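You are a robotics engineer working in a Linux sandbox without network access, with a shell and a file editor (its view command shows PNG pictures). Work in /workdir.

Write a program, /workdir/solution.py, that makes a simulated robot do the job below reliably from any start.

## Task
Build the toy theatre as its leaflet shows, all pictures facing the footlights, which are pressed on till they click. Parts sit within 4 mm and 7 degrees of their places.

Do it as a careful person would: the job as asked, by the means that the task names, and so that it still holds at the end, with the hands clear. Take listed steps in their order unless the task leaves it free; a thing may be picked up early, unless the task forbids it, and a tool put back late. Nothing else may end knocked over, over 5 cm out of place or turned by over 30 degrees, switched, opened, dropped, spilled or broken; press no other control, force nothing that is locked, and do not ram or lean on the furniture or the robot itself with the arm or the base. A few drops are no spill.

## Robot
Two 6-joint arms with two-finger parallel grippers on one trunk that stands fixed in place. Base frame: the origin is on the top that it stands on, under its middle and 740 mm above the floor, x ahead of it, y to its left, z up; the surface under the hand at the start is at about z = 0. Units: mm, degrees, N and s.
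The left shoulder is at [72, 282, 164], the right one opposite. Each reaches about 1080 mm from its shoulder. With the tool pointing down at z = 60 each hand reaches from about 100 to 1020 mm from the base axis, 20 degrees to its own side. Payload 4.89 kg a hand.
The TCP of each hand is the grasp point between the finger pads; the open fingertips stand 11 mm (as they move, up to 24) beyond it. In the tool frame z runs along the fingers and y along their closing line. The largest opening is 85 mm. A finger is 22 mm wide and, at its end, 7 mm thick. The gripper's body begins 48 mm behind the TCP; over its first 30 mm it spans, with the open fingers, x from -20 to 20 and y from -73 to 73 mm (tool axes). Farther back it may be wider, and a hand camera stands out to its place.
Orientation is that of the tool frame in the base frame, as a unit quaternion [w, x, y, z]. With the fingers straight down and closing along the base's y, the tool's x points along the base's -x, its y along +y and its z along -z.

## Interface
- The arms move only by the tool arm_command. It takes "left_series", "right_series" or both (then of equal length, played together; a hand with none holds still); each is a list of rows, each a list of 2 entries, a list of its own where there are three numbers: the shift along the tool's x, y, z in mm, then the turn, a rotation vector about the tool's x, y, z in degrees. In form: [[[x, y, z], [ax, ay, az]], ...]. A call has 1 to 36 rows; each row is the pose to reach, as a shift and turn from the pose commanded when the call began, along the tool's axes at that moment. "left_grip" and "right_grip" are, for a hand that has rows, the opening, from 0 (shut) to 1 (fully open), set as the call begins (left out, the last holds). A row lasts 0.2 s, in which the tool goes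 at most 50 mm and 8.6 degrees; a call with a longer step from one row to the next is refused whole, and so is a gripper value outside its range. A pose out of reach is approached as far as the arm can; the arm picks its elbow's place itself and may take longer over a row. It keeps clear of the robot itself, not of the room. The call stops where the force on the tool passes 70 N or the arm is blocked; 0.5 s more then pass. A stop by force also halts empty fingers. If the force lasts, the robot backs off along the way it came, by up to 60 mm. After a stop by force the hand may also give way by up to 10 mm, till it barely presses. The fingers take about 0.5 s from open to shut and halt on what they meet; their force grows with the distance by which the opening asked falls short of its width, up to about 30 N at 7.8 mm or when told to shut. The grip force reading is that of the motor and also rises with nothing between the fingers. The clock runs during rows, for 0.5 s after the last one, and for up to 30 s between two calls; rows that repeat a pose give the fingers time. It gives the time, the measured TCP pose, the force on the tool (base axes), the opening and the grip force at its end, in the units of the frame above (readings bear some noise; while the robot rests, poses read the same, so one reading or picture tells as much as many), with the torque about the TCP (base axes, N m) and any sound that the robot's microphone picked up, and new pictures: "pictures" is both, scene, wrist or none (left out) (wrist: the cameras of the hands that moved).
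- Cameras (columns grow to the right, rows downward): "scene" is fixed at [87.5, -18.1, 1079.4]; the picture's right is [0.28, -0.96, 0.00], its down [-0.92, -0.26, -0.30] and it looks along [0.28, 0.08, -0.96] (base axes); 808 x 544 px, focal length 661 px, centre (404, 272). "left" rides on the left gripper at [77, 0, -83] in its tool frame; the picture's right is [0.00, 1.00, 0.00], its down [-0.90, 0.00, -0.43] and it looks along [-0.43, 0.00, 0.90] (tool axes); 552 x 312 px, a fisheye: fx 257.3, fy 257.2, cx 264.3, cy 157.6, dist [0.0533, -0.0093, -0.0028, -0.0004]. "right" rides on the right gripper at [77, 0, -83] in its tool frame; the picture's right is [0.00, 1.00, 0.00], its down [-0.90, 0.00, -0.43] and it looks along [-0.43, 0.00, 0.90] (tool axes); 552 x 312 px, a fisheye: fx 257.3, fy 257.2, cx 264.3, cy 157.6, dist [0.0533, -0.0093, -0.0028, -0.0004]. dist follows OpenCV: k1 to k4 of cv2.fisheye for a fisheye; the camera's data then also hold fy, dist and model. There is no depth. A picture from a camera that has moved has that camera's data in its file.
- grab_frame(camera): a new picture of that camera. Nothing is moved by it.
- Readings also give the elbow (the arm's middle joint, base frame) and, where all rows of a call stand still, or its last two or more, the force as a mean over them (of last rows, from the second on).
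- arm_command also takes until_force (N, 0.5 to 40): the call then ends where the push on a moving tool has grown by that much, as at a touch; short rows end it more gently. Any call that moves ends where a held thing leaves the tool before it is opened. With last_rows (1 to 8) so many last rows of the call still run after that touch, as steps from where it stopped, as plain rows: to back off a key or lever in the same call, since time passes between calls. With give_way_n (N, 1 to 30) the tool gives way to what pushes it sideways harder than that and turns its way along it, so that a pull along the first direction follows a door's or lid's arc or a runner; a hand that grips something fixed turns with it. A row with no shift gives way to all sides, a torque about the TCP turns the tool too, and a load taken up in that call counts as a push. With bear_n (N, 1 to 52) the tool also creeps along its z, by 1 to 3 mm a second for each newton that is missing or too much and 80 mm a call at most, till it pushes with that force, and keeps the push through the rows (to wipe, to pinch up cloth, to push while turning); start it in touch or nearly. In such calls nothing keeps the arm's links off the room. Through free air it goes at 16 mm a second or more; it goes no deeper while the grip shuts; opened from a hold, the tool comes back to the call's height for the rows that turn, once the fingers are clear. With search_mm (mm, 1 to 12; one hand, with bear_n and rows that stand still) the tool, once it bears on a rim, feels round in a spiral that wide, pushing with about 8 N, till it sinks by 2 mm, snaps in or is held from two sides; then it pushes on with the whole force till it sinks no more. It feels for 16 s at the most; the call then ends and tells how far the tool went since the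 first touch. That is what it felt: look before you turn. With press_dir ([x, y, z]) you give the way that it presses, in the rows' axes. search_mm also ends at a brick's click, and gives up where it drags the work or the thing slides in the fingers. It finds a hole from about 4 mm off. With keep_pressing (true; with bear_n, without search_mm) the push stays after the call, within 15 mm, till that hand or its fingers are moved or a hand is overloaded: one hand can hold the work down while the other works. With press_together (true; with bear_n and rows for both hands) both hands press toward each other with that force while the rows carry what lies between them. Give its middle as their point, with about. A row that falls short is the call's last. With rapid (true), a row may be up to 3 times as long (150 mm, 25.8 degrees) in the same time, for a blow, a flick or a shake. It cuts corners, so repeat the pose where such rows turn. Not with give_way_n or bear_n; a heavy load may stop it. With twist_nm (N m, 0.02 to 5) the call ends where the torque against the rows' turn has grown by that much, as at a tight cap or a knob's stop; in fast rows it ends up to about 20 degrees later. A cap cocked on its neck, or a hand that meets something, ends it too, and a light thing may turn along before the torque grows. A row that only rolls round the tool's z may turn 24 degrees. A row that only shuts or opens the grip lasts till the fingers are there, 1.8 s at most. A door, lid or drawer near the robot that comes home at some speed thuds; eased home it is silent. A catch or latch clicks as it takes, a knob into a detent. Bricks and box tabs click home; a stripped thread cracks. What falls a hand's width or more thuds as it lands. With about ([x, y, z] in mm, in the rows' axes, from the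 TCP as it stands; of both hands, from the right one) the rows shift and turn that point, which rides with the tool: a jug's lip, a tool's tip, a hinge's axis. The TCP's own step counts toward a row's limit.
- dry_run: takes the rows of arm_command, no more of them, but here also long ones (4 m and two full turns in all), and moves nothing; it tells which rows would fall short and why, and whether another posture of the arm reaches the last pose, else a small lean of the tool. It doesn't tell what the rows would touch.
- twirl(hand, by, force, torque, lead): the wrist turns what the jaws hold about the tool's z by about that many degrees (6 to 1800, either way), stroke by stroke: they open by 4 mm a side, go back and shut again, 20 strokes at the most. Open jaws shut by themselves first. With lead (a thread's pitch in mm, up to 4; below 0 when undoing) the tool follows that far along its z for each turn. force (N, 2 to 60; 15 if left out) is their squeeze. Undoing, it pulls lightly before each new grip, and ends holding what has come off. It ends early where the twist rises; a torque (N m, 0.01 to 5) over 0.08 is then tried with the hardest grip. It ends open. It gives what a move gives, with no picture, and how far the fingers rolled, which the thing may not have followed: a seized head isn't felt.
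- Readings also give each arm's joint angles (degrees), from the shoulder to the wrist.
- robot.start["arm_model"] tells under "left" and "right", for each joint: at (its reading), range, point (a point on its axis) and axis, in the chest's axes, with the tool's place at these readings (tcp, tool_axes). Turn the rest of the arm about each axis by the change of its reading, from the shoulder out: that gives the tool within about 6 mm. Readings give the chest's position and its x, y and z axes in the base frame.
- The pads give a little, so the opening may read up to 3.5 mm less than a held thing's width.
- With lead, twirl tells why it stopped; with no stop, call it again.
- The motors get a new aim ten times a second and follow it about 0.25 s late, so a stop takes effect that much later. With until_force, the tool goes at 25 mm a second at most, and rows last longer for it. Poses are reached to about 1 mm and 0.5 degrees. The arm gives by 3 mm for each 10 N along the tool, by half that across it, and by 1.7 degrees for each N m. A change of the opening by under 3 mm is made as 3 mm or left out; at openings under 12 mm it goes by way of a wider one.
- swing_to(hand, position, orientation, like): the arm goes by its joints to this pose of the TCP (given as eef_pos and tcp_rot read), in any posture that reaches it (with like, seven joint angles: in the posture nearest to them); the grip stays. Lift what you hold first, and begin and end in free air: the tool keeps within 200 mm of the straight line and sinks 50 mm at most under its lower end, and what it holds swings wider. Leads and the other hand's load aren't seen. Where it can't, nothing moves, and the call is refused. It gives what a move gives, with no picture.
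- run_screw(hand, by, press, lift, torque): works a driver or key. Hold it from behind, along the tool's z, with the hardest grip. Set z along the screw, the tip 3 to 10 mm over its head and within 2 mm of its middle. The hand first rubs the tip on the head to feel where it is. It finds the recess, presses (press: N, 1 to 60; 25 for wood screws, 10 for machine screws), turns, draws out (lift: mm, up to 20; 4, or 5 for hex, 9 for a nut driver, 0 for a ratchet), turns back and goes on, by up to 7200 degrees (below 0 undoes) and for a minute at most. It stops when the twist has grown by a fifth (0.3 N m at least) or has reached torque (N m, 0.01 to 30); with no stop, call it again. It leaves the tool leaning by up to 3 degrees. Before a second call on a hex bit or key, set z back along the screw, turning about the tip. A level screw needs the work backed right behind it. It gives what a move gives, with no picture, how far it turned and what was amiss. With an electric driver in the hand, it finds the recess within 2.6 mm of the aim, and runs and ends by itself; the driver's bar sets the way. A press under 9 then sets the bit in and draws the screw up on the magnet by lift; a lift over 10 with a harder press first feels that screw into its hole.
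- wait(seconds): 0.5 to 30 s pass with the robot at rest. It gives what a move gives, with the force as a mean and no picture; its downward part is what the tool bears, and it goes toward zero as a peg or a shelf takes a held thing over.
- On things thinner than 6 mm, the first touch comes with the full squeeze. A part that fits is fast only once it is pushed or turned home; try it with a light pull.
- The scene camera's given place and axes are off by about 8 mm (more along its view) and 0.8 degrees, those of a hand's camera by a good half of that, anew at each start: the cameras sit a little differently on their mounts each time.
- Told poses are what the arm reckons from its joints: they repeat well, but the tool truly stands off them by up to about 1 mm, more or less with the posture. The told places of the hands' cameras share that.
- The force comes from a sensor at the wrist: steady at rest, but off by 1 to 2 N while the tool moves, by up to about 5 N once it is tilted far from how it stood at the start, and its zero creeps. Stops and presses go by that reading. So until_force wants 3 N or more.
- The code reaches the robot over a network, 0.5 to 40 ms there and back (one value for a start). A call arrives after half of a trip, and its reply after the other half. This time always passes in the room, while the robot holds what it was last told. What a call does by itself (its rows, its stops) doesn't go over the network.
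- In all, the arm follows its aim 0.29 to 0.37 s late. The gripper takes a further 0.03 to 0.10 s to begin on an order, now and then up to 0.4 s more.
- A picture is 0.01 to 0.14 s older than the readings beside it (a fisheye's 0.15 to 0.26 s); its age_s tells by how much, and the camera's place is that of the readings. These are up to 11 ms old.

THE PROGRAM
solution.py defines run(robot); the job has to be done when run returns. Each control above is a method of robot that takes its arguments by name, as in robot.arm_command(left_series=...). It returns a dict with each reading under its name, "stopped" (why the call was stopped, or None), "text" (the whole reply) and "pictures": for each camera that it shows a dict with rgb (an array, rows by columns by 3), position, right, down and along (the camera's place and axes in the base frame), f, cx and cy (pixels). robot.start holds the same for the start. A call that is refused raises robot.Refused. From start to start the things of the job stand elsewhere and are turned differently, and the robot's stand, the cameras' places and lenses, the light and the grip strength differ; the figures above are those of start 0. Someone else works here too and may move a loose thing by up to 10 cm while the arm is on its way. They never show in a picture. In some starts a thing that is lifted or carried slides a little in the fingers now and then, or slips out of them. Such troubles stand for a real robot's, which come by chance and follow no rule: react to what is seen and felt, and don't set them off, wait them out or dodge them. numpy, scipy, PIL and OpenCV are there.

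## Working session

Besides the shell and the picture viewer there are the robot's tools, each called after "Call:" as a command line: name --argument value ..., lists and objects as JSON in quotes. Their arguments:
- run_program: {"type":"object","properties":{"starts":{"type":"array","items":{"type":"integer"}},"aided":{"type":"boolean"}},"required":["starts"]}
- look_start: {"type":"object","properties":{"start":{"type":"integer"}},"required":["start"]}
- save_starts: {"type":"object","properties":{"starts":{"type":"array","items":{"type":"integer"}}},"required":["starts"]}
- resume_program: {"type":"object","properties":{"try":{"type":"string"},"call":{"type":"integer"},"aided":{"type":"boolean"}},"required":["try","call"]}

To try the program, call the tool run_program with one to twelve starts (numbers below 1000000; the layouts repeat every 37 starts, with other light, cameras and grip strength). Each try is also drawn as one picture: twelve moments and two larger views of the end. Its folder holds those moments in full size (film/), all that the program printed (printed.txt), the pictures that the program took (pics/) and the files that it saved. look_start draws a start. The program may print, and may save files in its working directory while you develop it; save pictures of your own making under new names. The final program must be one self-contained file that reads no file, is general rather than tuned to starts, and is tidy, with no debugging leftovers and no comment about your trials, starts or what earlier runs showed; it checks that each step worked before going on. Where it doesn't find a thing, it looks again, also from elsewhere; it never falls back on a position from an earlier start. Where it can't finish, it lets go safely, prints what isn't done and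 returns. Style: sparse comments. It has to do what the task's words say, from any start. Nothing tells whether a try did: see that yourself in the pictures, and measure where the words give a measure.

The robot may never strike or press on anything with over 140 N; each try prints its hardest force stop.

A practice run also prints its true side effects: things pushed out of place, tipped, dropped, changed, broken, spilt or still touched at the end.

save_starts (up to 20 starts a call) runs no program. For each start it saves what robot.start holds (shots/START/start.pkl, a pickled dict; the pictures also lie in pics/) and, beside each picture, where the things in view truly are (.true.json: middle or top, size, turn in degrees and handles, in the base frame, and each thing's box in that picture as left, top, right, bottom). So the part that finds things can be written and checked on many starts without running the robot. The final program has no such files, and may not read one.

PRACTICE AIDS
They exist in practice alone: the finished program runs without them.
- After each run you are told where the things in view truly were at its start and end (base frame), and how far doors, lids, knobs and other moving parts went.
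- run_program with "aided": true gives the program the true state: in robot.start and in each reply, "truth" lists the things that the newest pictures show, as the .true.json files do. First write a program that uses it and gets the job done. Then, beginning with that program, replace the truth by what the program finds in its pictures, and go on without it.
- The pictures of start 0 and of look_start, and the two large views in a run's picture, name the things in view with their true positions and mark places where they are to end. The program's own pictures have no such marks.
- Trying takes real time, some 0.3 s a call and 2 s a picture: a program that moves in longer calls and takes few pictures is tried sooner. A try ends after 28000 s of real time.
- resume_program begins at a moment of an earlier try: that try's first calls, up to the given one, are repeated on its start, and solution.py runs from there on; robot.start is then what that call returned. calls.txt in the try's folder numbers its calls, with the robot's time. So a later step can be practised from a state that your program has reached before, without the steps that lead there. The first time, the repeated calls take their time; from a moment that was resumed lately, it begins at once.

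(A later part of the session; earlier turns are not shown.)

View /workdir/tmp/a.png

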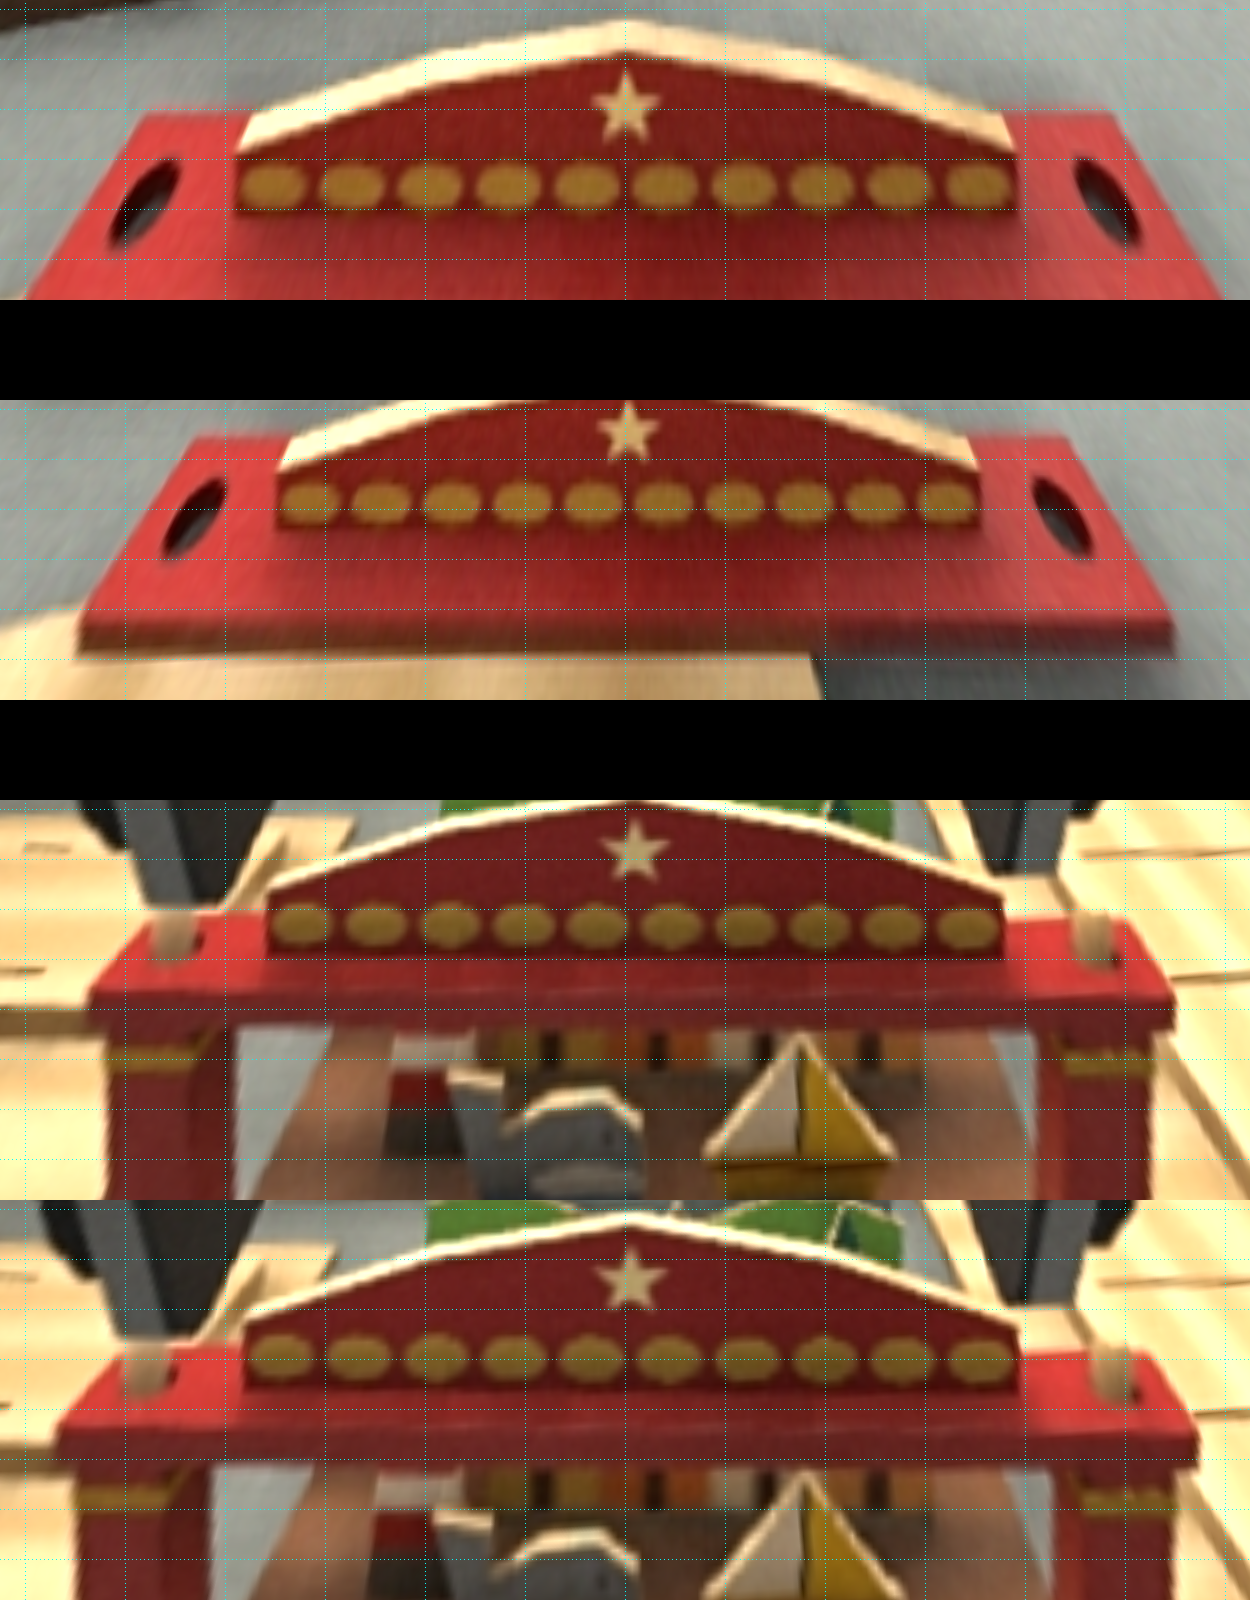

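```bash
cd /workdir && ls && wc -l src/*.py dev/*.py && cat src/a_geom.py src/b_arm.py
```

```text
__pycache__
dev
mont.py
pics
runs
shots
solution.py
src
start0
tmp
  144 src/a_geom.py
  181 src/b_arm.py
  132 src/c_fit.py
   98 src/d_kit.py
  175 src/e_room.py
   27 src/f_see.py
  176 src/g_find.py
   17 dev/f1.py
   27 dev/f2.py
   14 dev/f3.py
   20 dev/f4.py
   14 dev/f5.py
   85 dev/load.py
   17 dev/m1.py
   31 dev/m2.py
   24 dev/m3.py
   12 dev/p1.py
   33 dev/sc.py
    7 dev/t1.py
   48 dev/x1.py
   92 dev/x2.py
 1374 total
import copy
import itertools
import math

import cv2
import numpy as np
from scipy import ndimage
from scipy.optimize import least_squares
from scipy.spatial.transform import Rotation

# ---------------------------------------------------------------- geometry
# Poses are 4x4 matrices, lengths mm, angles degrees.

X, Y, Z = np.eye(3)


def pose(R=None, p=(0, 0, 0)):
    T = np.eye(4)
    if R is not None:
        T[:3, :3] = R
    T[:3, 3] = p
    return T


def shift(x, y=None, z=None):
    return pose(None, x if y is None else (x, y, z))


def turn(axis, angle):
    x, y, z = axis
    K = np.array([[0, -z, y], [z, 0, -x], [-y, x, 0]], float)
    a = math.radians(angle)
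    return pose(np.eye(3) + math.sin(a) * K + (1 - math.cos(a)) * K @ K)


def twist(v):
    """Pose from three shifts and a rotation vector."""
    a = math.sqrt(v[3] ** 2 + v[4] ** 2 + v[5] ** 2)
    T = turn(np.asarray(v[3:6]) / a, a) if a > 1e-12 else np.eye(4)
    T[:3, 3] = v[:3]
    return T


def untwist(T):
    return np.r_[T[:3, 3], Rotation.from_matrix(T[:3, :3]).as_rotvec(degrees=True)]


def flat(x, y, yaw, z=0.0):
    return shift(x, y, z) @ turn(Z, yaw)


def inv(T):
    return pose(T[:3, :3].T, -T[:3, :3].T @ T[:3, 3])


def apply(T, P):
    return np.asarray(P, float) @ T[:3, :3].T + T[:3, 3]


def yaw_of(T):
    return math.degrees(math.atan2(T[1, 0], T[0, 0]))


def wrap(a):
    return (a + 180) % 360 - 180


def norm(v):
    return float(np.linalg.norm(v))


def unit(v):
    return np.asarray(v, float) / (np.linalg.norm(v, axis=-1, keepdims=True) + 1e-12)


def angle(u, v):
    return math.degrees(math.acos(np.clip(unit(u) @ unit(v), -1, 1)))


DOWN = turn(Y, 180)


def down(p, yaw=0.0, lean=0.0):
    """Tool pose with the fingers down; a positive lean lifts the camera's side."""
    return shift(p) @ turn(Z, yaw) @ DOWN @ turn(Y, lean)


class View:
    """One picture with its camera; the camera's corrections `mount` and `cast` are shared by all its pictures."""

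    def __init__(self, picture, mount, cast, blockers=()):
        self.rgb = np.asarray(picture["rgb"], np.float32)
        self.h, self.w = self.rgb.shape[:2]
        U, _, Vt = np.linalg.svd(np.column_stack([picture[k] for k in ("right", "down", "along")]))
        self.told = pose(U @ Vt, picture["position"])
        self.f = np.array([picture["f"], picture.get("fy", picture["f"])], float)
        self.c = np.array([picture["cx"], picture["cy"]], float) - 0.5
        self.dist = np.array(picture["dist"], float) if picture.get("model") == "fisheye" else None
        self.mount, self.cast, self.blockers = mount, cast, list(blockers)

    @property
    def T(self):
        return self.told @ twist(self.mount)

    def bend(self, th):
        k, t2 = self.dist, th * th
        return th * (1 + t2 * (k[0] + t2 * (k[1] + t2 * (k[2] + t2 * k[3]))))

    def project(self, P, T=None):
        T = self.T if T is None else T
        Q = (np.asarray(P, float) - T[:3, 3]) @ T[:3, :3]
        if self.dist is None:
            return Q[..., :2] / np.maximum(Q[..., 2:], 1e-3) * self.f + self.c
        r = np.hypot(Q[..., 0], Q[..., 1]) + 1e-9
        th = np.minimum(np.arctan2(r, Q[..., 2]), 1.5)
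        return Q[..., :2] * (self.bend(th) / r)[..., None] * self.f + self.c

    def rays(self, uv):
        m = (np.asarray(uv, float) - self.c) / self.f
        r = np.linalg.norm(m, axis=-1) + 1e-9
        if self.dist is None:
            th = np.arctan(r)
        else:
            grid = np.linspace(0, 1.5, 600)
            th = np.interp(r, self.bend(grid), grid)
        d = np.concatenate([m * (np.sin(th) / r)[..., None], np.cos(th)[..., None]], -1)
        return d @ self.T[:3, :3].T

    def on_level(self, uv, z):
        d, o = self.rays(uv), self.T[:3, 3]
        return o + d * ((z - o[2]) / np.minimum(d[..., 2], -1e-3))[..., None]

    def sample(self, uv, image=None):
        uv = np.asarray(uv, np.float32)
        grid = uv if uv.ndim == 3 else uv.reshape(1, -1, 2)
        image = self.rgb if image is None else image
        out = cv2.remap(image, np.ascontiguousarray(grid), None, cv2.INTER_LINEAR, borderMode=cv2.BORDER_REPLICATE)
        return out.reshape(uv.shape[:-1] + image.shape[2:])

    def colours(self, P=None):
        """Redness and blueness against the desk's colour, and the log of the blue light; at these points, or all over."""
        image = cv2.GaussianBlur(self.rgb, (0, 0), 0.6)
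        light = np.log((image if P is None else self.sample(self.project(P), image)) + 3)
        return light[..., 0] - light[..., 1] - self.cast[0], light[..., 2] - light[..., 1] - self.cast[1], light[..., 2]


# ---------------------------------------------------------------- arms

MIRROR = np.diag([1.0, -1.0, 1.0, 1.0])
SHOULDER_Z, UPPER, FORE, ASIDE, WRIST, TOOL = 164.0, 425.0, 392.0, 134.0, 100.0, 242.0
RADII = np.array([66.0, 62, 52, 58, 42, 44, 44, 42])
PLAY = np.array([0.6, 0.6, 0.7, 0.35, 0.35, 0.35])


class Blocked(Exception):
    """A step cannot go on as planned."""


class Hand:
    """One arm: its readings, its kinematics and its basic moves."""

    def __init__(self, rig, name):
        self.rig, self.name = rig, name
        model = rig.last["arm_model"][name]
        self.flip = MIRROR if name == "left" else np.eye(4)
        self.base = np.array([*model["point"][0][:2], 0.0])
        self.limits = np.delete(np.array(model["range"], float), 2, 0) + [3, -3]
        self.mount, self.cast = np.zeros(6), np.array([-0.03, -0.04])
        self.aim = self.T
        self.unloaded = np.zeros(3)
        self.load = []

    def reading(self, key):
        return self.rig.last[f"{self.name}_{key}"]

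    @property
    def T(self):
        w, x, y, z = self.reading("tcp_rot")
        return pose(Rotation.from_quat([x, y, z, w]).as_matrix(), self.reading("eef_pos"))

    @property
    def q(self):
        return np.delete(np.array(self.reading("joint angles"), float), 2)

    @property
    def width(self):
        return float(self.reading("width"))

    @property
    def force(self):
        return np.array(self.rig.last.get(f"{self.name}_mean force", self.reading("wrist_force")), float)

    def frames(self, q):
        """Tool pose and the capsules (ends, radius) of the links."""
        a, b, c, d, e, f = np.radians(q)
        u, v = np.array([math.cos(a), math.sin(a), 0]), np.array([-math.sin(a), math.cos(a), 0])
        foot = apply(self.flip, self.base)
        top = foot + SHOULDER_Z * Z
        elbow = top + UPPER * (math.sin(b) * u + math.cos(b) * Z)
        wrist = elbow + FORE * (math.sin(b + c) * u + math.cos(b + c) * Z)
        phi = b + c - d
        w, n = math.cos(phi) * u - math.sin(phi) * Z, -math.sin(phi) * u - math.cos(phi) * Z
        z = n * math.sin(e) + v * math.cos(e)
        x = -w * math.cos(f) + np.cross(z, -w) * math.sin(f)
        knuckle = wrist + ASIDE * v
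        centre = knuckle + WRIST * w
        T = pose(np.column_stack([x, np.cross(z, x), z]), centre + TOOL * z)
        ends = np.array([[foot, top + 20 * Z], [top + 38 * v, top + 158 * v], [top + 138 * v, elbow + 138 * v],
                         [elbow + 27 * v, elbow + 147 * v], [elbow + 7 * v, wrist + 7 * v],
                         [wrist - 13 * v, wrist + 127 * v], [knuckle - 20 * w, centre], [centre - 20 * z, centre + 100 * z]])
        return self.flip @ T @ self.flip, apply(self.flip, ends)

    def fk(self, q):
        return self.frames(q)[0]

    def ik(self, T):
        """Joint angles with the elbow up and the wrist ahead of the forearm, or None."""
        T = self.flip @ T @ self.flip
        x, z = T[:3, 0], T[:3, 2]
        W = T[:3, 3] - TOOL * z - apply(self.flip, self.base) - SHOULDER_Z * Z
        r = math.hypot(W[0], W[1])
        if r < ASIDE + 8:
            return None
        a = math.atan2(W[1], W[0]) - math.asin(ASIDE / r)
        u, v = np.array([math.cos(a), math.sin(a), 0]), np.array([-math.sin(a), math.cos(a), 0])
        e = math.acos(np.clip(z @ v, -1, 1))
        phi = math.atan2(-z @ u, -z[2])
        w = math.cos(phi) * u - math.sin(phi) * Z
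        s, h = (W - WRIST * w) @ u, (W - WRIST * w)[2]
        k = (s * s + h * h - UPPER ** 2 - FORE ** 2) / (2 * UPPER * FORE)
        if not -1 < k < 0.985 or math.sin(e) < 0.25:
            return None
        c = math.acos(k)
        b = math.atan2(s, h) - math.atan2(FORE * math.sin(c), UPPER + FORE * k)
        q = np.degrees([a, b, c, b + c - phi, e, math.atan2(x @ np.cross(z, -w), -x @ w)])
        return q if np.all((q > self.limits[:, 0]) & (q < self.limits[:, 1])) else None

    def play(self, poses, grip=None, look=False, rest=0, **options):
        """Go through the poses, one row each; `grip` is an opening in mm. Returns why it stopped, if it did."""
        poses = list(poses) + [poses[-1]] * (rest + 2 * look)
        if grip is not None:
            options[f"{self.name}_grip"] = float(np.clip(grip / 85, 0, 1))
        stopped = None
        while poses and not stopped:
            start, rows = self.aim, []
            for T in poses[:36]:
                step = untwist(inv(start) @ T)
                if rows and norm(step[3:]) > 165:
                    break
                rows.append([step[:3].round(3).tolist(), step[3:].round(3).tolist()])
            way, poses = [start] + poses[:len(rows)], poses[len(rows):]
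            if look and not poses:
                options["pictures"] = "wrist"
            stopped = self.rig.call("arm_command", **{f"{self.name}_series": rows}, **options)["stopped"]
            self.track(way, stopped, "bear_n" in options)
        return stopped

    def track(self, way, stopped, crept):
        """Keep count of the commanded pose, from which the next rows are reckoned."""
        T = self.T
        self.aim = way[-1]
        if stopped and "row's line" in stopped:
            self.aim = min((B for A, C in zip(way, way[1:]) for B in between(A, C, 0.2)),
                           key=lambda B: norm(B[:3, 3] - T[:3, 3]))
        off = untwist(inv(self.aim) @ T)
        if crept or (stopped and "row's line" not in stopped) or norm(off[:3]) > 6:
            self.aim = T
        elif norm(self.force - self.unloaded) < 2.5:
            slack = np.clip(off, -PLAY, PLAY)
            self.aim = self.aim @ twist(off - 0.85 * slack)

    def line(self, goal, step=40.0, **options):
        return self.play(between(self.aim, goal, step), **options)

    def reach(self, goal, step=20.0, **options):
        """A straight move in free air, made good if it ends off the goal."""
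        for _ in range(3):
            stopped = self.line(goal, step, **options)
            if stopped or np.all(np.abs(untwist(inv(goal) @ self.T)) < 1.2 * PLAY):
                break
        return stopped

    def grip(self, width):
        self.play([self.aim], grip=width, rest=3)

    def view(self):
        picture = self.rig.last.get("pictures", {}).get(self.name)
        if picture is None:
            picture = self.rig.call("grab_frame", camera=self.name)["pictures"][self.name]
        return View(picture, self.mount, self.cast, self.bulk(False) + self.rig.other(self).bulk())

    def bulk(self, camera=True):
        """The arm and its load as boxes that block a view."""
        out = moved(self.T, gripper_boxes(self.width, camera) + self.load)
        for (a, b), r in zip(self.frames(self.q)[1], RADII):
            z = unit(b - a)
            x = unit(np.cross(z, (0.3, 0.9, 0.1)))
            out.append((pose(np.column_stack([x, np.cross(z, x), z]), (a + b) / 2), np.array([r, r, norm(b - a) / 2 + 10])))
        return out


def between(A, B, step=40.0):
    """Poses on the straight way from A to B, without A."""
    d = untwist(inv(A) @ B)
    n = max(1, math.ceil(max(norm(d[:3]) / step, norm(d[3:]) / min(7.5, step))))
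    return [A @ twist(d * i / n) for i in range(1, n + 1)]


class Rig:
    """The robot with its latest readings."""

    def __init__(self, robot):
        self.robot, self.last = robot, dict(robot.start)
        self.left, self.right = Hand(self, "left"), Hand(self, "right")

    def call(self, name, **arguments):
        reply = getattr(self.robot, name)(**arguments)
        if name == "grab_frame":
            self.last["pictures"] = {**self.last.get("pictures", {}), **reply["pictures"]}
        elif name != "dry_run":
            self.last = {"arm_model": self.last["arm_model"], **reply}
        return reply

    def other(self, hand):
        return self.right if hand is self.left else self.left
```

```bash
cd /workdir && cat src/c_fit.py src/d_kit.py
```

```text
# ---------------------------------------------------------------- boxes and edges

def box(lo, hi, T=None):
    """A box as its middle's pose and its half sizes."""
    lo, hi = np.array(lo, float), np.array(hi, float)
    middle = shift((lo + hi) / 2)
    return (middle if T is None else T @ middle), np.abs(hi - lo) / 2


def moved(T, boxes):
    return [(T @ B, half) for B, half in boxes]


def hidden(origin, P, boxes, grow=0.0):
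    """Which points have one of the boxes between them and the origin."""
    out = np.zeros(len(P), bool)
    for B, half in boxes:
        o = (origin - B[:3, 3]) @ B[:3, :3]
        d = (P - origin) @ B[:3, :3]
        d[np.abs(d) < 1e-9] = 1e-9
        a, b = (-half - grow - o) / d, (half + grow - o) / d
        near, far = np.minimum(a, b).max(1), np.maximum(a, b).min(1)
        out |= (near < far) & (near > 0) & (near < 1)
    return out


def distance(P, boxes):
    """Signed distance of each point from the nearest box."""
    out = np.full(len(P), 1e4)
    for B, half in boxes:
        d = np.abs((P - B[:3, 3]) @ B[:3, :3]) - half
        out = np.minimum(out, np.linalg.norm(np.maximum(d, 0), axis=1) + np.minimum(d.max(1), 0))
    return out


def tip_z(width):
    """How far the fingertips stand beyond the TCP."""
    return math.sqrt(57.5 ** 2 - (width / 2 - 5.7) ** 2) - 33.0


def gripper_boxes(width, camera=True):
    t, w = tip_z(width), width / 2
    out = [box((-38, -38, -142), (38, 38, -78)), box((-20, -62, -90), (20, 62, -55))]
    for s in (1, -1):
        out += [box((-11, s * w, t - 38), (11, s * (w + 7.5), t)),
                box((-9, s * w, t - 38), (9, s * (w + 12), t - 8)),
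                box((-20, s * (w + 1), t - 62), (20, s * (w + 15), t - 38)),
                box((-14, s * (w + 1), t - 62), (14, s * (w + 32), t - 42)),
                box((-20, s * 4, -70), (20, s * (w + 28), t - 56))]
    if camera:
        out.append(box((30, -24, -122), (104, 24, -68)))
    return out


def edges(corners, spacing=2.5, closed=True, margin=1.2, sign=0):
    """Rows of point, tangent and sign along a polygon; sign 1 says that the right-hand side is the darker."""
    corners = np.asarray(corners, float)
    rows = []
    for a, b in zip(corners, np.roll(corners, -1, 0) if closed else corners[1:]):
        length = norm(b - a)
        if length > 2 * margin:
            n = max(1, round((length - 2 * margin) / spacing))
            s = margin + (np.arange(n) + 0.5) * (length - 2 * margin) / n
            rows += [np.r_[a + k * (b - a) / length, (b - a) / length, sign] for k in s]
    return np.array(rows)


def rectangle(x, y, dx, dy, z):
    return [(x - dx, y - dy, z), (x + dx, y - dy, z), (x + dx, y + dy, z), (x - dx, y + dy, z)]


def in_picture(view, uv, border=3):
    return ((uv[:, 0] > border) & (uv[:, 0] < view.w - 1 - border) & (uv[:, 1] > border) & (uv[:, 1] < view.h - 1 - border)
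            & (np.linalg.norm((uv - view.c) / view.f, axis=1) < 1.0))


def seen(view, P, blockers=(), grow=1.5):
    """Which points the picture shows."""
    origin = view.T[:3, 3]
    return in_picture(view, view.project(P)) & ~hidden(origin, P, view.blockers, 2.5) & ~hidden(origin, P, blockers, grow)


def trace(view, camera, T, rows, reach):
    """The picture's edge nearest to each model edge: its pixel, its normal and its strength."""
    P = apply(T, rows[:, :3])
    uv = view.project(P, camera)
    along = unit(view.project(P + 0.5 * rows[:, 3:6] @ T[:3, :3].T, camera) - uv)
    normal = np.column_stack([-along[:, 1], along[:, 0]])
    s = np.arange(-reach - 1.5, reach + 1.51, 0.5)
    grid = uv[:, None] + s[None, :, None] * normal[:, None]
    profile = sum(view.sample(grid + k * along[:, None]) for k in (-1.0, 0.0, 1.0)) / 3
    change = profile[:, 3:] - profile[:, :-3]
    s = (s[3:] + s[:-3]) / 2
    level = profile.mean((1, 2))[:, None] + 25
    signed = -change.mean(2) * rows[:, 6:7] * math.sqrt(3)
    power = np.where(rows[:, 6:7] == 0, np.linalg.norm(change, axis=2), signed) / level
    mid = power[:, 1:-1]
    peak = (mid >= power[:, :-2]) & (mid >= power[:, 2:]) & (mid > 0)
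    score = np.where(peak, np.minimum(mid, 0.6) * np.exp(-0.5 * (s[1:-1] / (0.7 * reach)) ** 2), -1)
    k, i = score.argmax(1) + 1, np.arange(len(uv))
    a, b, c = power[i, k - 1], power[i, k], power[i, k + 1]
    offset = s[k] + 0.5 * np.clip(0.5 * (a - c) / np.minimum(a - 2 * b + c, -1e-9), -1, 1)
    return uv + offset[:, None] * normal, normal, np.where(score.max(1) > 0, b, 0.0)


def fit_edges(scene, sigma, reaches=(8, 4, 2.5, 2), x=None):
    """Fit the parameters of scene(x) -> [(view, camera pose, thing's pose, edge rows)].

    Returns them with the share of edge points that the pictures confirm."""
    sigma = np.asarray(sigma, float)
    x = np.zeros(len(sigma)) if x is None else np.array(x, float)
    share = 0.0
    for reach in reaches:
        found = [trace(*item, reach) if len(item[3]) else None for item in scene(x)]
        if all(f is None for f in found):
            break
        strength = np.concatenate([f[2] for f in found if f is not None])
        weight = np.clip((strength - 0.04) / 0.15, 0, 1)

        def misses(x):
            return np.concatenate([((view.project(apply(T, rows[:, :3]), camera) - f[0]) * f[1]).sum(1)
                                   for (view, camera, T, rows), f in zip(scene(x), found) if f is not None])

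        for _ in range(3):
            r = misses(x)
            J = np.column_stack([(misses(x + d) - r) / 0.01 for d in 0.01 * np.eye(len(x))])
            w = weight / (1 + (r / (0.2 * reach)) ** 2) ** 1.5 / 0.6 ** 2
            x = x - np.linalg.solve(J.T @ (J * w[:, None]) + np.diag(sigma ** -2), J.T @ (w * r) + x / sigma ** 2)
        share = float(np.mean((np.abs(misses(x)) < 1.0) & (strength > 0.07)))
    return x, share


# ---------------------------------------------------------------- the kit
# Each thing's own axes: x to the back, y to the left, z up; pictures face -x. A part's origin is under its foot.

DECK, BOARD, BLOCK, TAB = 20.0, 9.0, 23.0, 14.0
STUDS = [(-80, 40), (-80, -40)]
SOCKETS = [(-78, 98), (-78, -98)]
PILLAR_TOP, PEG_TOP, BEAM = 114.0, 136.0, 10.0


class Flat:
    """A panel or figure: its outline (y, z) above the tab, its slots, and where the fingertips take it."""

    def __init__(self, name, rack, stored, slot, tab, grasp, outline):
        self.name, self.rack, self.stored, self.slot, self.tab, self.grasp = name, rack, stored, slot, tab, grasp
        self.outline = np.array(outline, float)
        lo, hi = self.outline.min(0), self.outline.max(0)
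        self.height = hi[1]
        self.boxes = [box((-1.5, lo[0], TAB), (1.5, hi[0], hi[1])), box((-1.5, -tab, 0), (1.5, tab, TAB))]

    def rows(self, view, T):
        """Edges of the face that is turned to the camera."""
        x = math.copysign(1.5, apply(inv(T), view.T[:3, 3])[0])
        tab = [(self.tab, TAB), (self.tab, 0), (-self.tab, 0), (-self.tab, TAB)]
        return np.vstack([edges([(x, y, z) for y, z in self.outline], 2.0),
                          edges([(x, y, z) for y, z in tab], 2.0, closed=False)])


def skyline(heights):
    return [(-84, TAB), (84, TAB)] + list(zip(np.linspace(84, -84, len(heights)), heights))


FLATS = {part.name: part for part in [
    Flat("waves", "panels", (-105, -60), (-52, 0), 50, (0, 16.5), skyline([30, 36] * 5 + [30])),
    Flat("houses", "panels", (-35, -60), (14, 0), 50, (0, 22), skyline([50, 62, 50, 64, 50, 62, 50, 64, 50, 62, 50])),
    Flat("hills", "panels", (35, -60), (58, 0), 50, (0, 42), skyline([78, 86, 88, 80, 74, 76, 86, 90, 84])),
    Flat("sky", "panels", (105, -60), (80, 0), 50, (0, 78), skyline([106, 111.3, 115, 117.3, 118, 117.3, 115, 111.3, 106])),
    Flat("whale", "figures", (25, 80), (-30, -26), 11, (0, 18),
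         [(-16, 14), (22, 14), (27, 30), (24, 44), (14, 50), (0, 48), (-12, 42), (-13, 54), (-26, 56)]),
    Flat("boat", "figures", (25, -20), (-30, 40), 11, (0, 25), [(-14, 14), (14, 14), (25, 38), (0, 70), (-25, 38)]),
    Flat("lighthouse", "figures", (95, 40), (-8, -64), 11, (0, 54), [(-15, 14), (15, 14), (8, 88), (0, 98), (-8, 88)]),
    Flat("clock tower", "figures", (95, 110), (36, 5), 11, (0, 62), [(-12, 14), (12, 14), (12, 84), (0, 102), (-12, 84)]),
    Flat("fir tree", "figures", (95, -30), (36, 60), 11, (0, 58),
         [(-12, 14), (12, 14), (4, 26), (4, 49), (18, 49), (0, 100), (-18, 49), (-4, 49), (-4, 26)])]}


def rings(profile, count=28):
    a = np.linspace(0, 2 * np.pi, count, endpoint=False)
    return np.array([(r * c, r * s, z) for r, z in profile for c, s in zip(np.cos(a), np.sin(a))])


def corners(lo, hi):
    return np.array(list(itertools.product(*zip(lo, hi))), float)


class Solid:
    """A part made of convex pieces, known by its outline."""

    def __init__(self, name, pieces):
        self.name, self.pieces = name, pieces
        self.boxes = [box(piece.min(0), piece.max(0)) for piece in pieces]
        self.points = np.vstack(pieces)
        self.height = self.points[:, 2].max()

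    def hulls(self, view, T):
        shown = [view.project(apply(T, piece)).astype(np.float32) for piece in self.pieces]
        order = [cv2.convexHull(uv, returnPoints=False).ravel() for uv in shown]
        return [(piece[k], uv[k]) for piece, uv, k in zip(self.pieces, shown, order)]

    def rows(self, view, T):
        hulls, out = self.hulls(view, T), []
        for i, (P, _) in enumerate(hulls):
            rows = edges(P, 1.5, margin=0.1)
            for j, (_, other) in enumerate(hulls):
                if j != i and len(rows):
                    rows = rows[[cv2.pointPolygonTest(other, (float(u), float(v)), True) < -0.7
                                 for u, v in view.project(apply(T, rows[:, :3]))]]
            out.append(rows)
        return np.vstack(out)


FOOTLIGHT = Solid("footlight", [rings([(8, 0), (8, 9), (6.9, 13.6), (3.7, 17)])])
FINIAL = Solid("finial", [rings([(7.9, 0), (7.9, 12), (5.8, 15)]), rings([(5.8, 15), (8.4, 21.3), (6.5, 26), (1, 31)])])
PILLAR = Solid("pillar", [corners((-6, -6, 0), (6, 6, TAB)), corners((-8.7, -8.7, TAB), (8.7, 8.7, PILLAR_TOP)),
                          rings([(4, PILLAR_TOP), (4, PEG_TOP - 3), (2.5, PEG_TOP)], 16)])
PILLARS_STORED = [(25, -115), (95, -115)]
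CREST = [(80, BEAM), (80, 24), (42, 37), (0, 42), (-42, 37), (-80, 24), (-80, BEAM)]
HEADER = Solid("header", [corners((-11, -110, 0), (11, 110, BEAM)),
                          np.array([(x, y, z) for x in (-2, 2) for y, z in CREST], float)])

HOLES = ([(*part.slot, 1.8, part.tab + 0.5) for part in FLATS.values()] + [(*p, 6.3, 6.3) for p in SOCKETS])
STAGE_ROWS = np.vstack([edges(rectangle(*hole, DECK), 3.0, sign=-1) for hole in HOLES]
                       + [edges(rectangle(0, 0, 98, 112, DECK), 4.0)])
STAGE_BOXES = [box((-98, -112, 0), (98, 112, DECK))] + [box((x - 3, y - 3, DECK), (x + 3, y + 3, DECK + 8)) for x, y in STUDS]
BLOCKS = {"panels": (0, -60, 119, 64), "figures": (60, 0, 49, 137)}
RACK_BOXES = {name: [box((-140, -160, 0), (140, 160, BOARD)), box((x - dx, y - dy, BOARD), (x + dx, y + dy, BLOCK))]
              for name, (x, y, dx, dy) in BLOCKS.items()}
```

```bash
cd /workdir && cat src/e_room.py src/f_see.py
```

```text
# ---------------------------------------------------------------- keeping clear

POST = [box((-52, -52, 0), (52, 52, 45)), box((-70, -32, 0), (42, 32, 130)), box((-90, -28, 0), (18, 28, 1100))]
CAMERA = pose(np.column_stack([[0, 1, 0], [-0.9026, 0, -0.4305], [-0.4305, 0, 0.9026]]), (77, 0, -83))


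def skin(boxes, spacing):
    """Points spread over the faces of the boxes."""
    out = [np.zeros((0, 3))]
    for B, half in boxes:
        P = np.stack(np.meshgrid(*[np.linspace(-h, h, math.ceil(2 * h / spacing) + 1) for h in half]), -1).reshape(-1, 3)
        out.append(apply(B, P[(np.abs(P) > half - 1e-6).any(1)]))
    return np.vstack(out)


def gripper_skin(width, known={}):
    """Points on the fingers and on the rest of the gripper."""
    width = round(width)
    if width not in known:
        boxes = gripper_boxes(width)
        tips = [boxes[i] for i in (2, 3, 7, 8)]
        rest = [b for i, b in enumerate(boxes) if i not in (2, 3, 7, 8)]
        P = skin(rest, 12.0)
        known[width] = skin(tips, 4.0), P[distance(P, rest) > -1]
    return known[width]


def beads(ends):
    """Spheres along the links: middles, radii and link numbers."""
    counts = (4, 4, 12, 4, 12, 5, 4, 4)
    link = np.repeat(np.arange(8), counts)
    s = np.concatenate([np.linspace(0, 1, n) for n in counts])[:, None]
    return ends[link, 0] * (1 - s) + ends[link, 1] * s, RADII[link], link


def apart(P, r, Q, s):
    return float((np.sqrt(np.maximum((P * P).sum(1)[:, None] + (Q * Q).sum(1) - 2 * P @ Q.T, 0)) - s - np.reshape(r, (-1, 1))).min())


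def looking_at(target, azimuth, elevation, reach):
    """Tool pose whose camera has the target in its middle."""
    R = down((0, 0, 0), azimuth, elevation - 64.5)
    C = R @ CAMERA
    return shift(np.asarray(target, float) - C[:3, 2] * reach - C[:3, 3]) @ R


class Room:
    """What stands where, and ways between it."""

    def __init__(self, rig):
        self.rig = rig
        self.things = {"post": POST}

    def boxes(self, without=()):
        return [b for name, boxes in self.things.items() if name not in without for b in boxes]

    def gauge(self, hand, width=None, without=(), load=None, other=None):
        """A function of the joint angles: the gaps left by the fingers with their load, and by all else."""
        boxes = self.boxes(without)
        tips, body = gripper_skin(hand.width if width is None else width)
        tips = np.vstack([tips, skin(hand.load if load is None else load, 4.0)])
        span = np.linalg.norm(np.vstack([tips, body]), axis=1).max() + 40
        middles, sizes = np.array([B[:3, 3] for B, _ in boxes]), np.array([norm(half) for _, half in boxes])
        mate = self.rig.other(hand)
        if other is not False:
            T, ends = mate.frames(mate.q if other is None else other)
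            mate_middles, mate_radii, _ = beads(ends)
            mate_boxes = moved(T, gripper_boxes(mate.width) + mate.load)

        def gaps(q):
            T, ends = hand.frames(q)
            near = [b for b, k in zip(boxes, np.linalg.norm(middles - T[:3, 3], axis=1) - sizes < span) if k]
            P, Q = apply(T, tips), apply(T, body)
            C, r, link = beads(ends)
            far, own, Q3 = link >= 3, link <= 2, np.vstack([Q[::3], P[::12]])
            fine = min(distance(P, near).min(), P[:, 2].min())
            coarse = min(distance(Q, near).min() + 6, Q[:, 2].min() + 6, (distance(C[link >= 2], boxes) - r[link >= 2]).min(),
                         (C[far, 2] - r[far]).min(), apart(Q3, 0, C[link <= 4], r[link <= 4]) - 13,
                         apart(C[link >= 5], r[link >= 5], C[own], r[own]) - 13)
            if other is not False:
                coarse = min(coarse, apart(C, r, mate_middles, mate_radii) - 10, apart(Q3, 0, mate_middles, mate_radii) - 10,
                             (distance(C[far], mate_boxes) - r[far]).min() - 5, distance(Q3, mate_boxes).min() - 5)
            return fine, coarse

        return gaps

    def fits(self, hand, T, gaps, fine=15.0, coarse=15.0):
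        q = hand.ik(T)
        return q is not None and all(np.greater_equal(gaps(q), (fine, coarse)))

    def ways(self, hand, goal, width=None):
        """Clear ways to the goal as lists of poses, the lowest first."""
        start = hand.aim
        gaps = self.gauge(hand, max(hand.width, width or 0))
        ends = [hand.ik(start), hand.ik(goal)]
        if ends[0] is None:
            ends[0] = hand.q
        if ends[1] is None:
            return
        least = [np.minimum(gaps(q), 14.0) - 1.5 for q in ends]

        def raised(T, z, inward):
            away = unit((T[:3, 3] - hand.base) * (1, 1, 0))
            return shift(max(0, z - T[2, 3]) * Z + inward * away) @ T

        def clear(way):
            for T in reversed(way):
                q = hand.ik(T)
                need = np.full(2, 12.5)
                for end, low in zip((start, goal), least):
                    if norm((T[:3, 3] - end[:3, 3])[:2]) < 12 or norm(T[:3, 3] - end[:3, 3]) < 50:
                        need = np.minimum(need, low)
                if q is None or any(gaps(q) < need):
                    return False
            return True

        middle = [None, down((380, math.copysign(230, hand.base[1]), 300)), down((430, math.copysign(400, hand.base[1]), 300))]
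        for via, out, z in itertools.product(middle, (0, 60), (0, 70, 100, 130, 160, 200, 240, 290, 340)):
            stops = [raised(start, z, out), *([] if via is None else [via]), raised(goal, z, out)]
            joints = [hand.ik(T) for T in stops]
            if any(q is None for q in joints) or (z and z < min(start[2, 3], goal[2, 3])):
                continue
            way = between(start, stops[0], 22) + [T for a, b in zip(joints, joints[1:]) for T in swing(hand, a, b)]
            way += between(stops[-1], goal, 22)
            if clear(way):
                yield thinned(start, way)

    def allowed(self, hand, way):
        """Whether the robot itself takes this way to its end."""
        picked = [way[i] for i in np.unique(np.linspace(0, len(way) - 1, min(len(way), 36)).round().astype(int))]
        rows, last = [], np.zeros(3)
        for T in picked:
            step = untwist(inv(hand.aim) @ T)
            last = min(step[3:], step[3:] - 360 * unit(step[3:]), key=lambda r: norm(r - last))
            rows.append([step[:3].round(2).tolist(), last.round(2).tolist()])
        try:
            reply = self.rig.call("dry_run", **{f"{hand.name}_series": rows})
        except self.rig.robot.Refused:
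            return True
        return "fall short" not in reply["text"]

    def go(self, hand, goal, then=(), **options):
        """Move to the goal by a clear way; `then` are poses that must be in reach from there."""
        for way in itertools.islice(self.ways(hand, goal, options.get("grip")), 3):
            if self.allowed(hand, way + list(then)):
                stopped = hand.play(way, **options)
                if stopped or norm(hand.T[:3, 3] - goal[:3, 3]) > 8:
                    raise Blocked(f"the {hand.name} hand was stopped on its way: {stopped}")
                return True
        return False


def swing(hand, a, b):
    """Poses along an even change of the joint angles, without the first."""
    n = 1
    while True:
        way = [hand.fk(a + (b - a) * i / n) for i in range(n + 1)]
        steps = np.array([untwist(inv(A) @ B) for A, B in zip(way, way[1:])])
        excess = max(np.linalg.norm(steps[:, :3], axis=1).max() / 22, np.linalg.norm(steps[:, 3:], axis=1).max() / 3.9)
        if excess <= 1:
            return way[1:]
        n = max(n + 1, math.ceil(n * excess))


def thinned(start, way):
    """Drop the poses that lie in line with their neighbours, as far as a row's length allows."""
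    out = [start]
    for T, after in zip(way, way[1:]):
        step, part = untwist(inv(out[-1]) @ after), untwist(inv(out[-1]) @ T)
        bend = norm(np.cross(part[:3], unit(step[:3])))
        if norm(step[:3]) > 45 or norm(step[3:]) > 7.9 or bend > 2:
            out.append(T)
    return out[1:] + [way[-1]]


# ---------------------------------------------------------------- measuring

BOARD_ROWS = edges(rectangle(0, 0, 140, 160, BOARD), 4.0, sign=1)


def refine(views, T, rows, blockers=(), sigma=(3, 3, 2), reaches=(7, 4, 2.5, 2), move=flat):
    """Fit a thing's pose; `rows` are its edges, or a function of view and pose that gives them."""
    def shown(view):
        own = rows(view, T) if callable(rows) else rows
        return own[seen(view, apply(T, own[:, :3]), blockers)] if len(own) else own

    visible = [(view, view.T, shown(view)) for view in views]
    if sum(len(own) for _, _, own in visible) < 12:
        return T, 0.0
    x, share = fit_edges(lambda x: [(view, C, T @ move(*x), own) for view, C, own in visible], sigma, reaches)
    return T @ move(*x), share


def calibrate(views, stage, blockers):
    """Fit a hand camera's mount together with the stage's pose."""
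    mount = views[0].mount
    visible = [STAGE_ROWS[seen(view, apply(stage, STAGE_ROWS[:, :3]), blockers)] for view in views]
    x, share = fit_edges(lambda x: [(view, view.told @ twist(x[:6]), stage @ flat(*x[6:]), rows) for view, rows in zip(views, visible)],
                         [5, 5, 5, 0.7, 0.7, 0.7, 5, 5, 2], (14, 10, 7, 4, 2.5, 2, 2), np.r_[mount, 0, 0, 0])
    return x[:6], stage @ flat(*x[6:]), share
```

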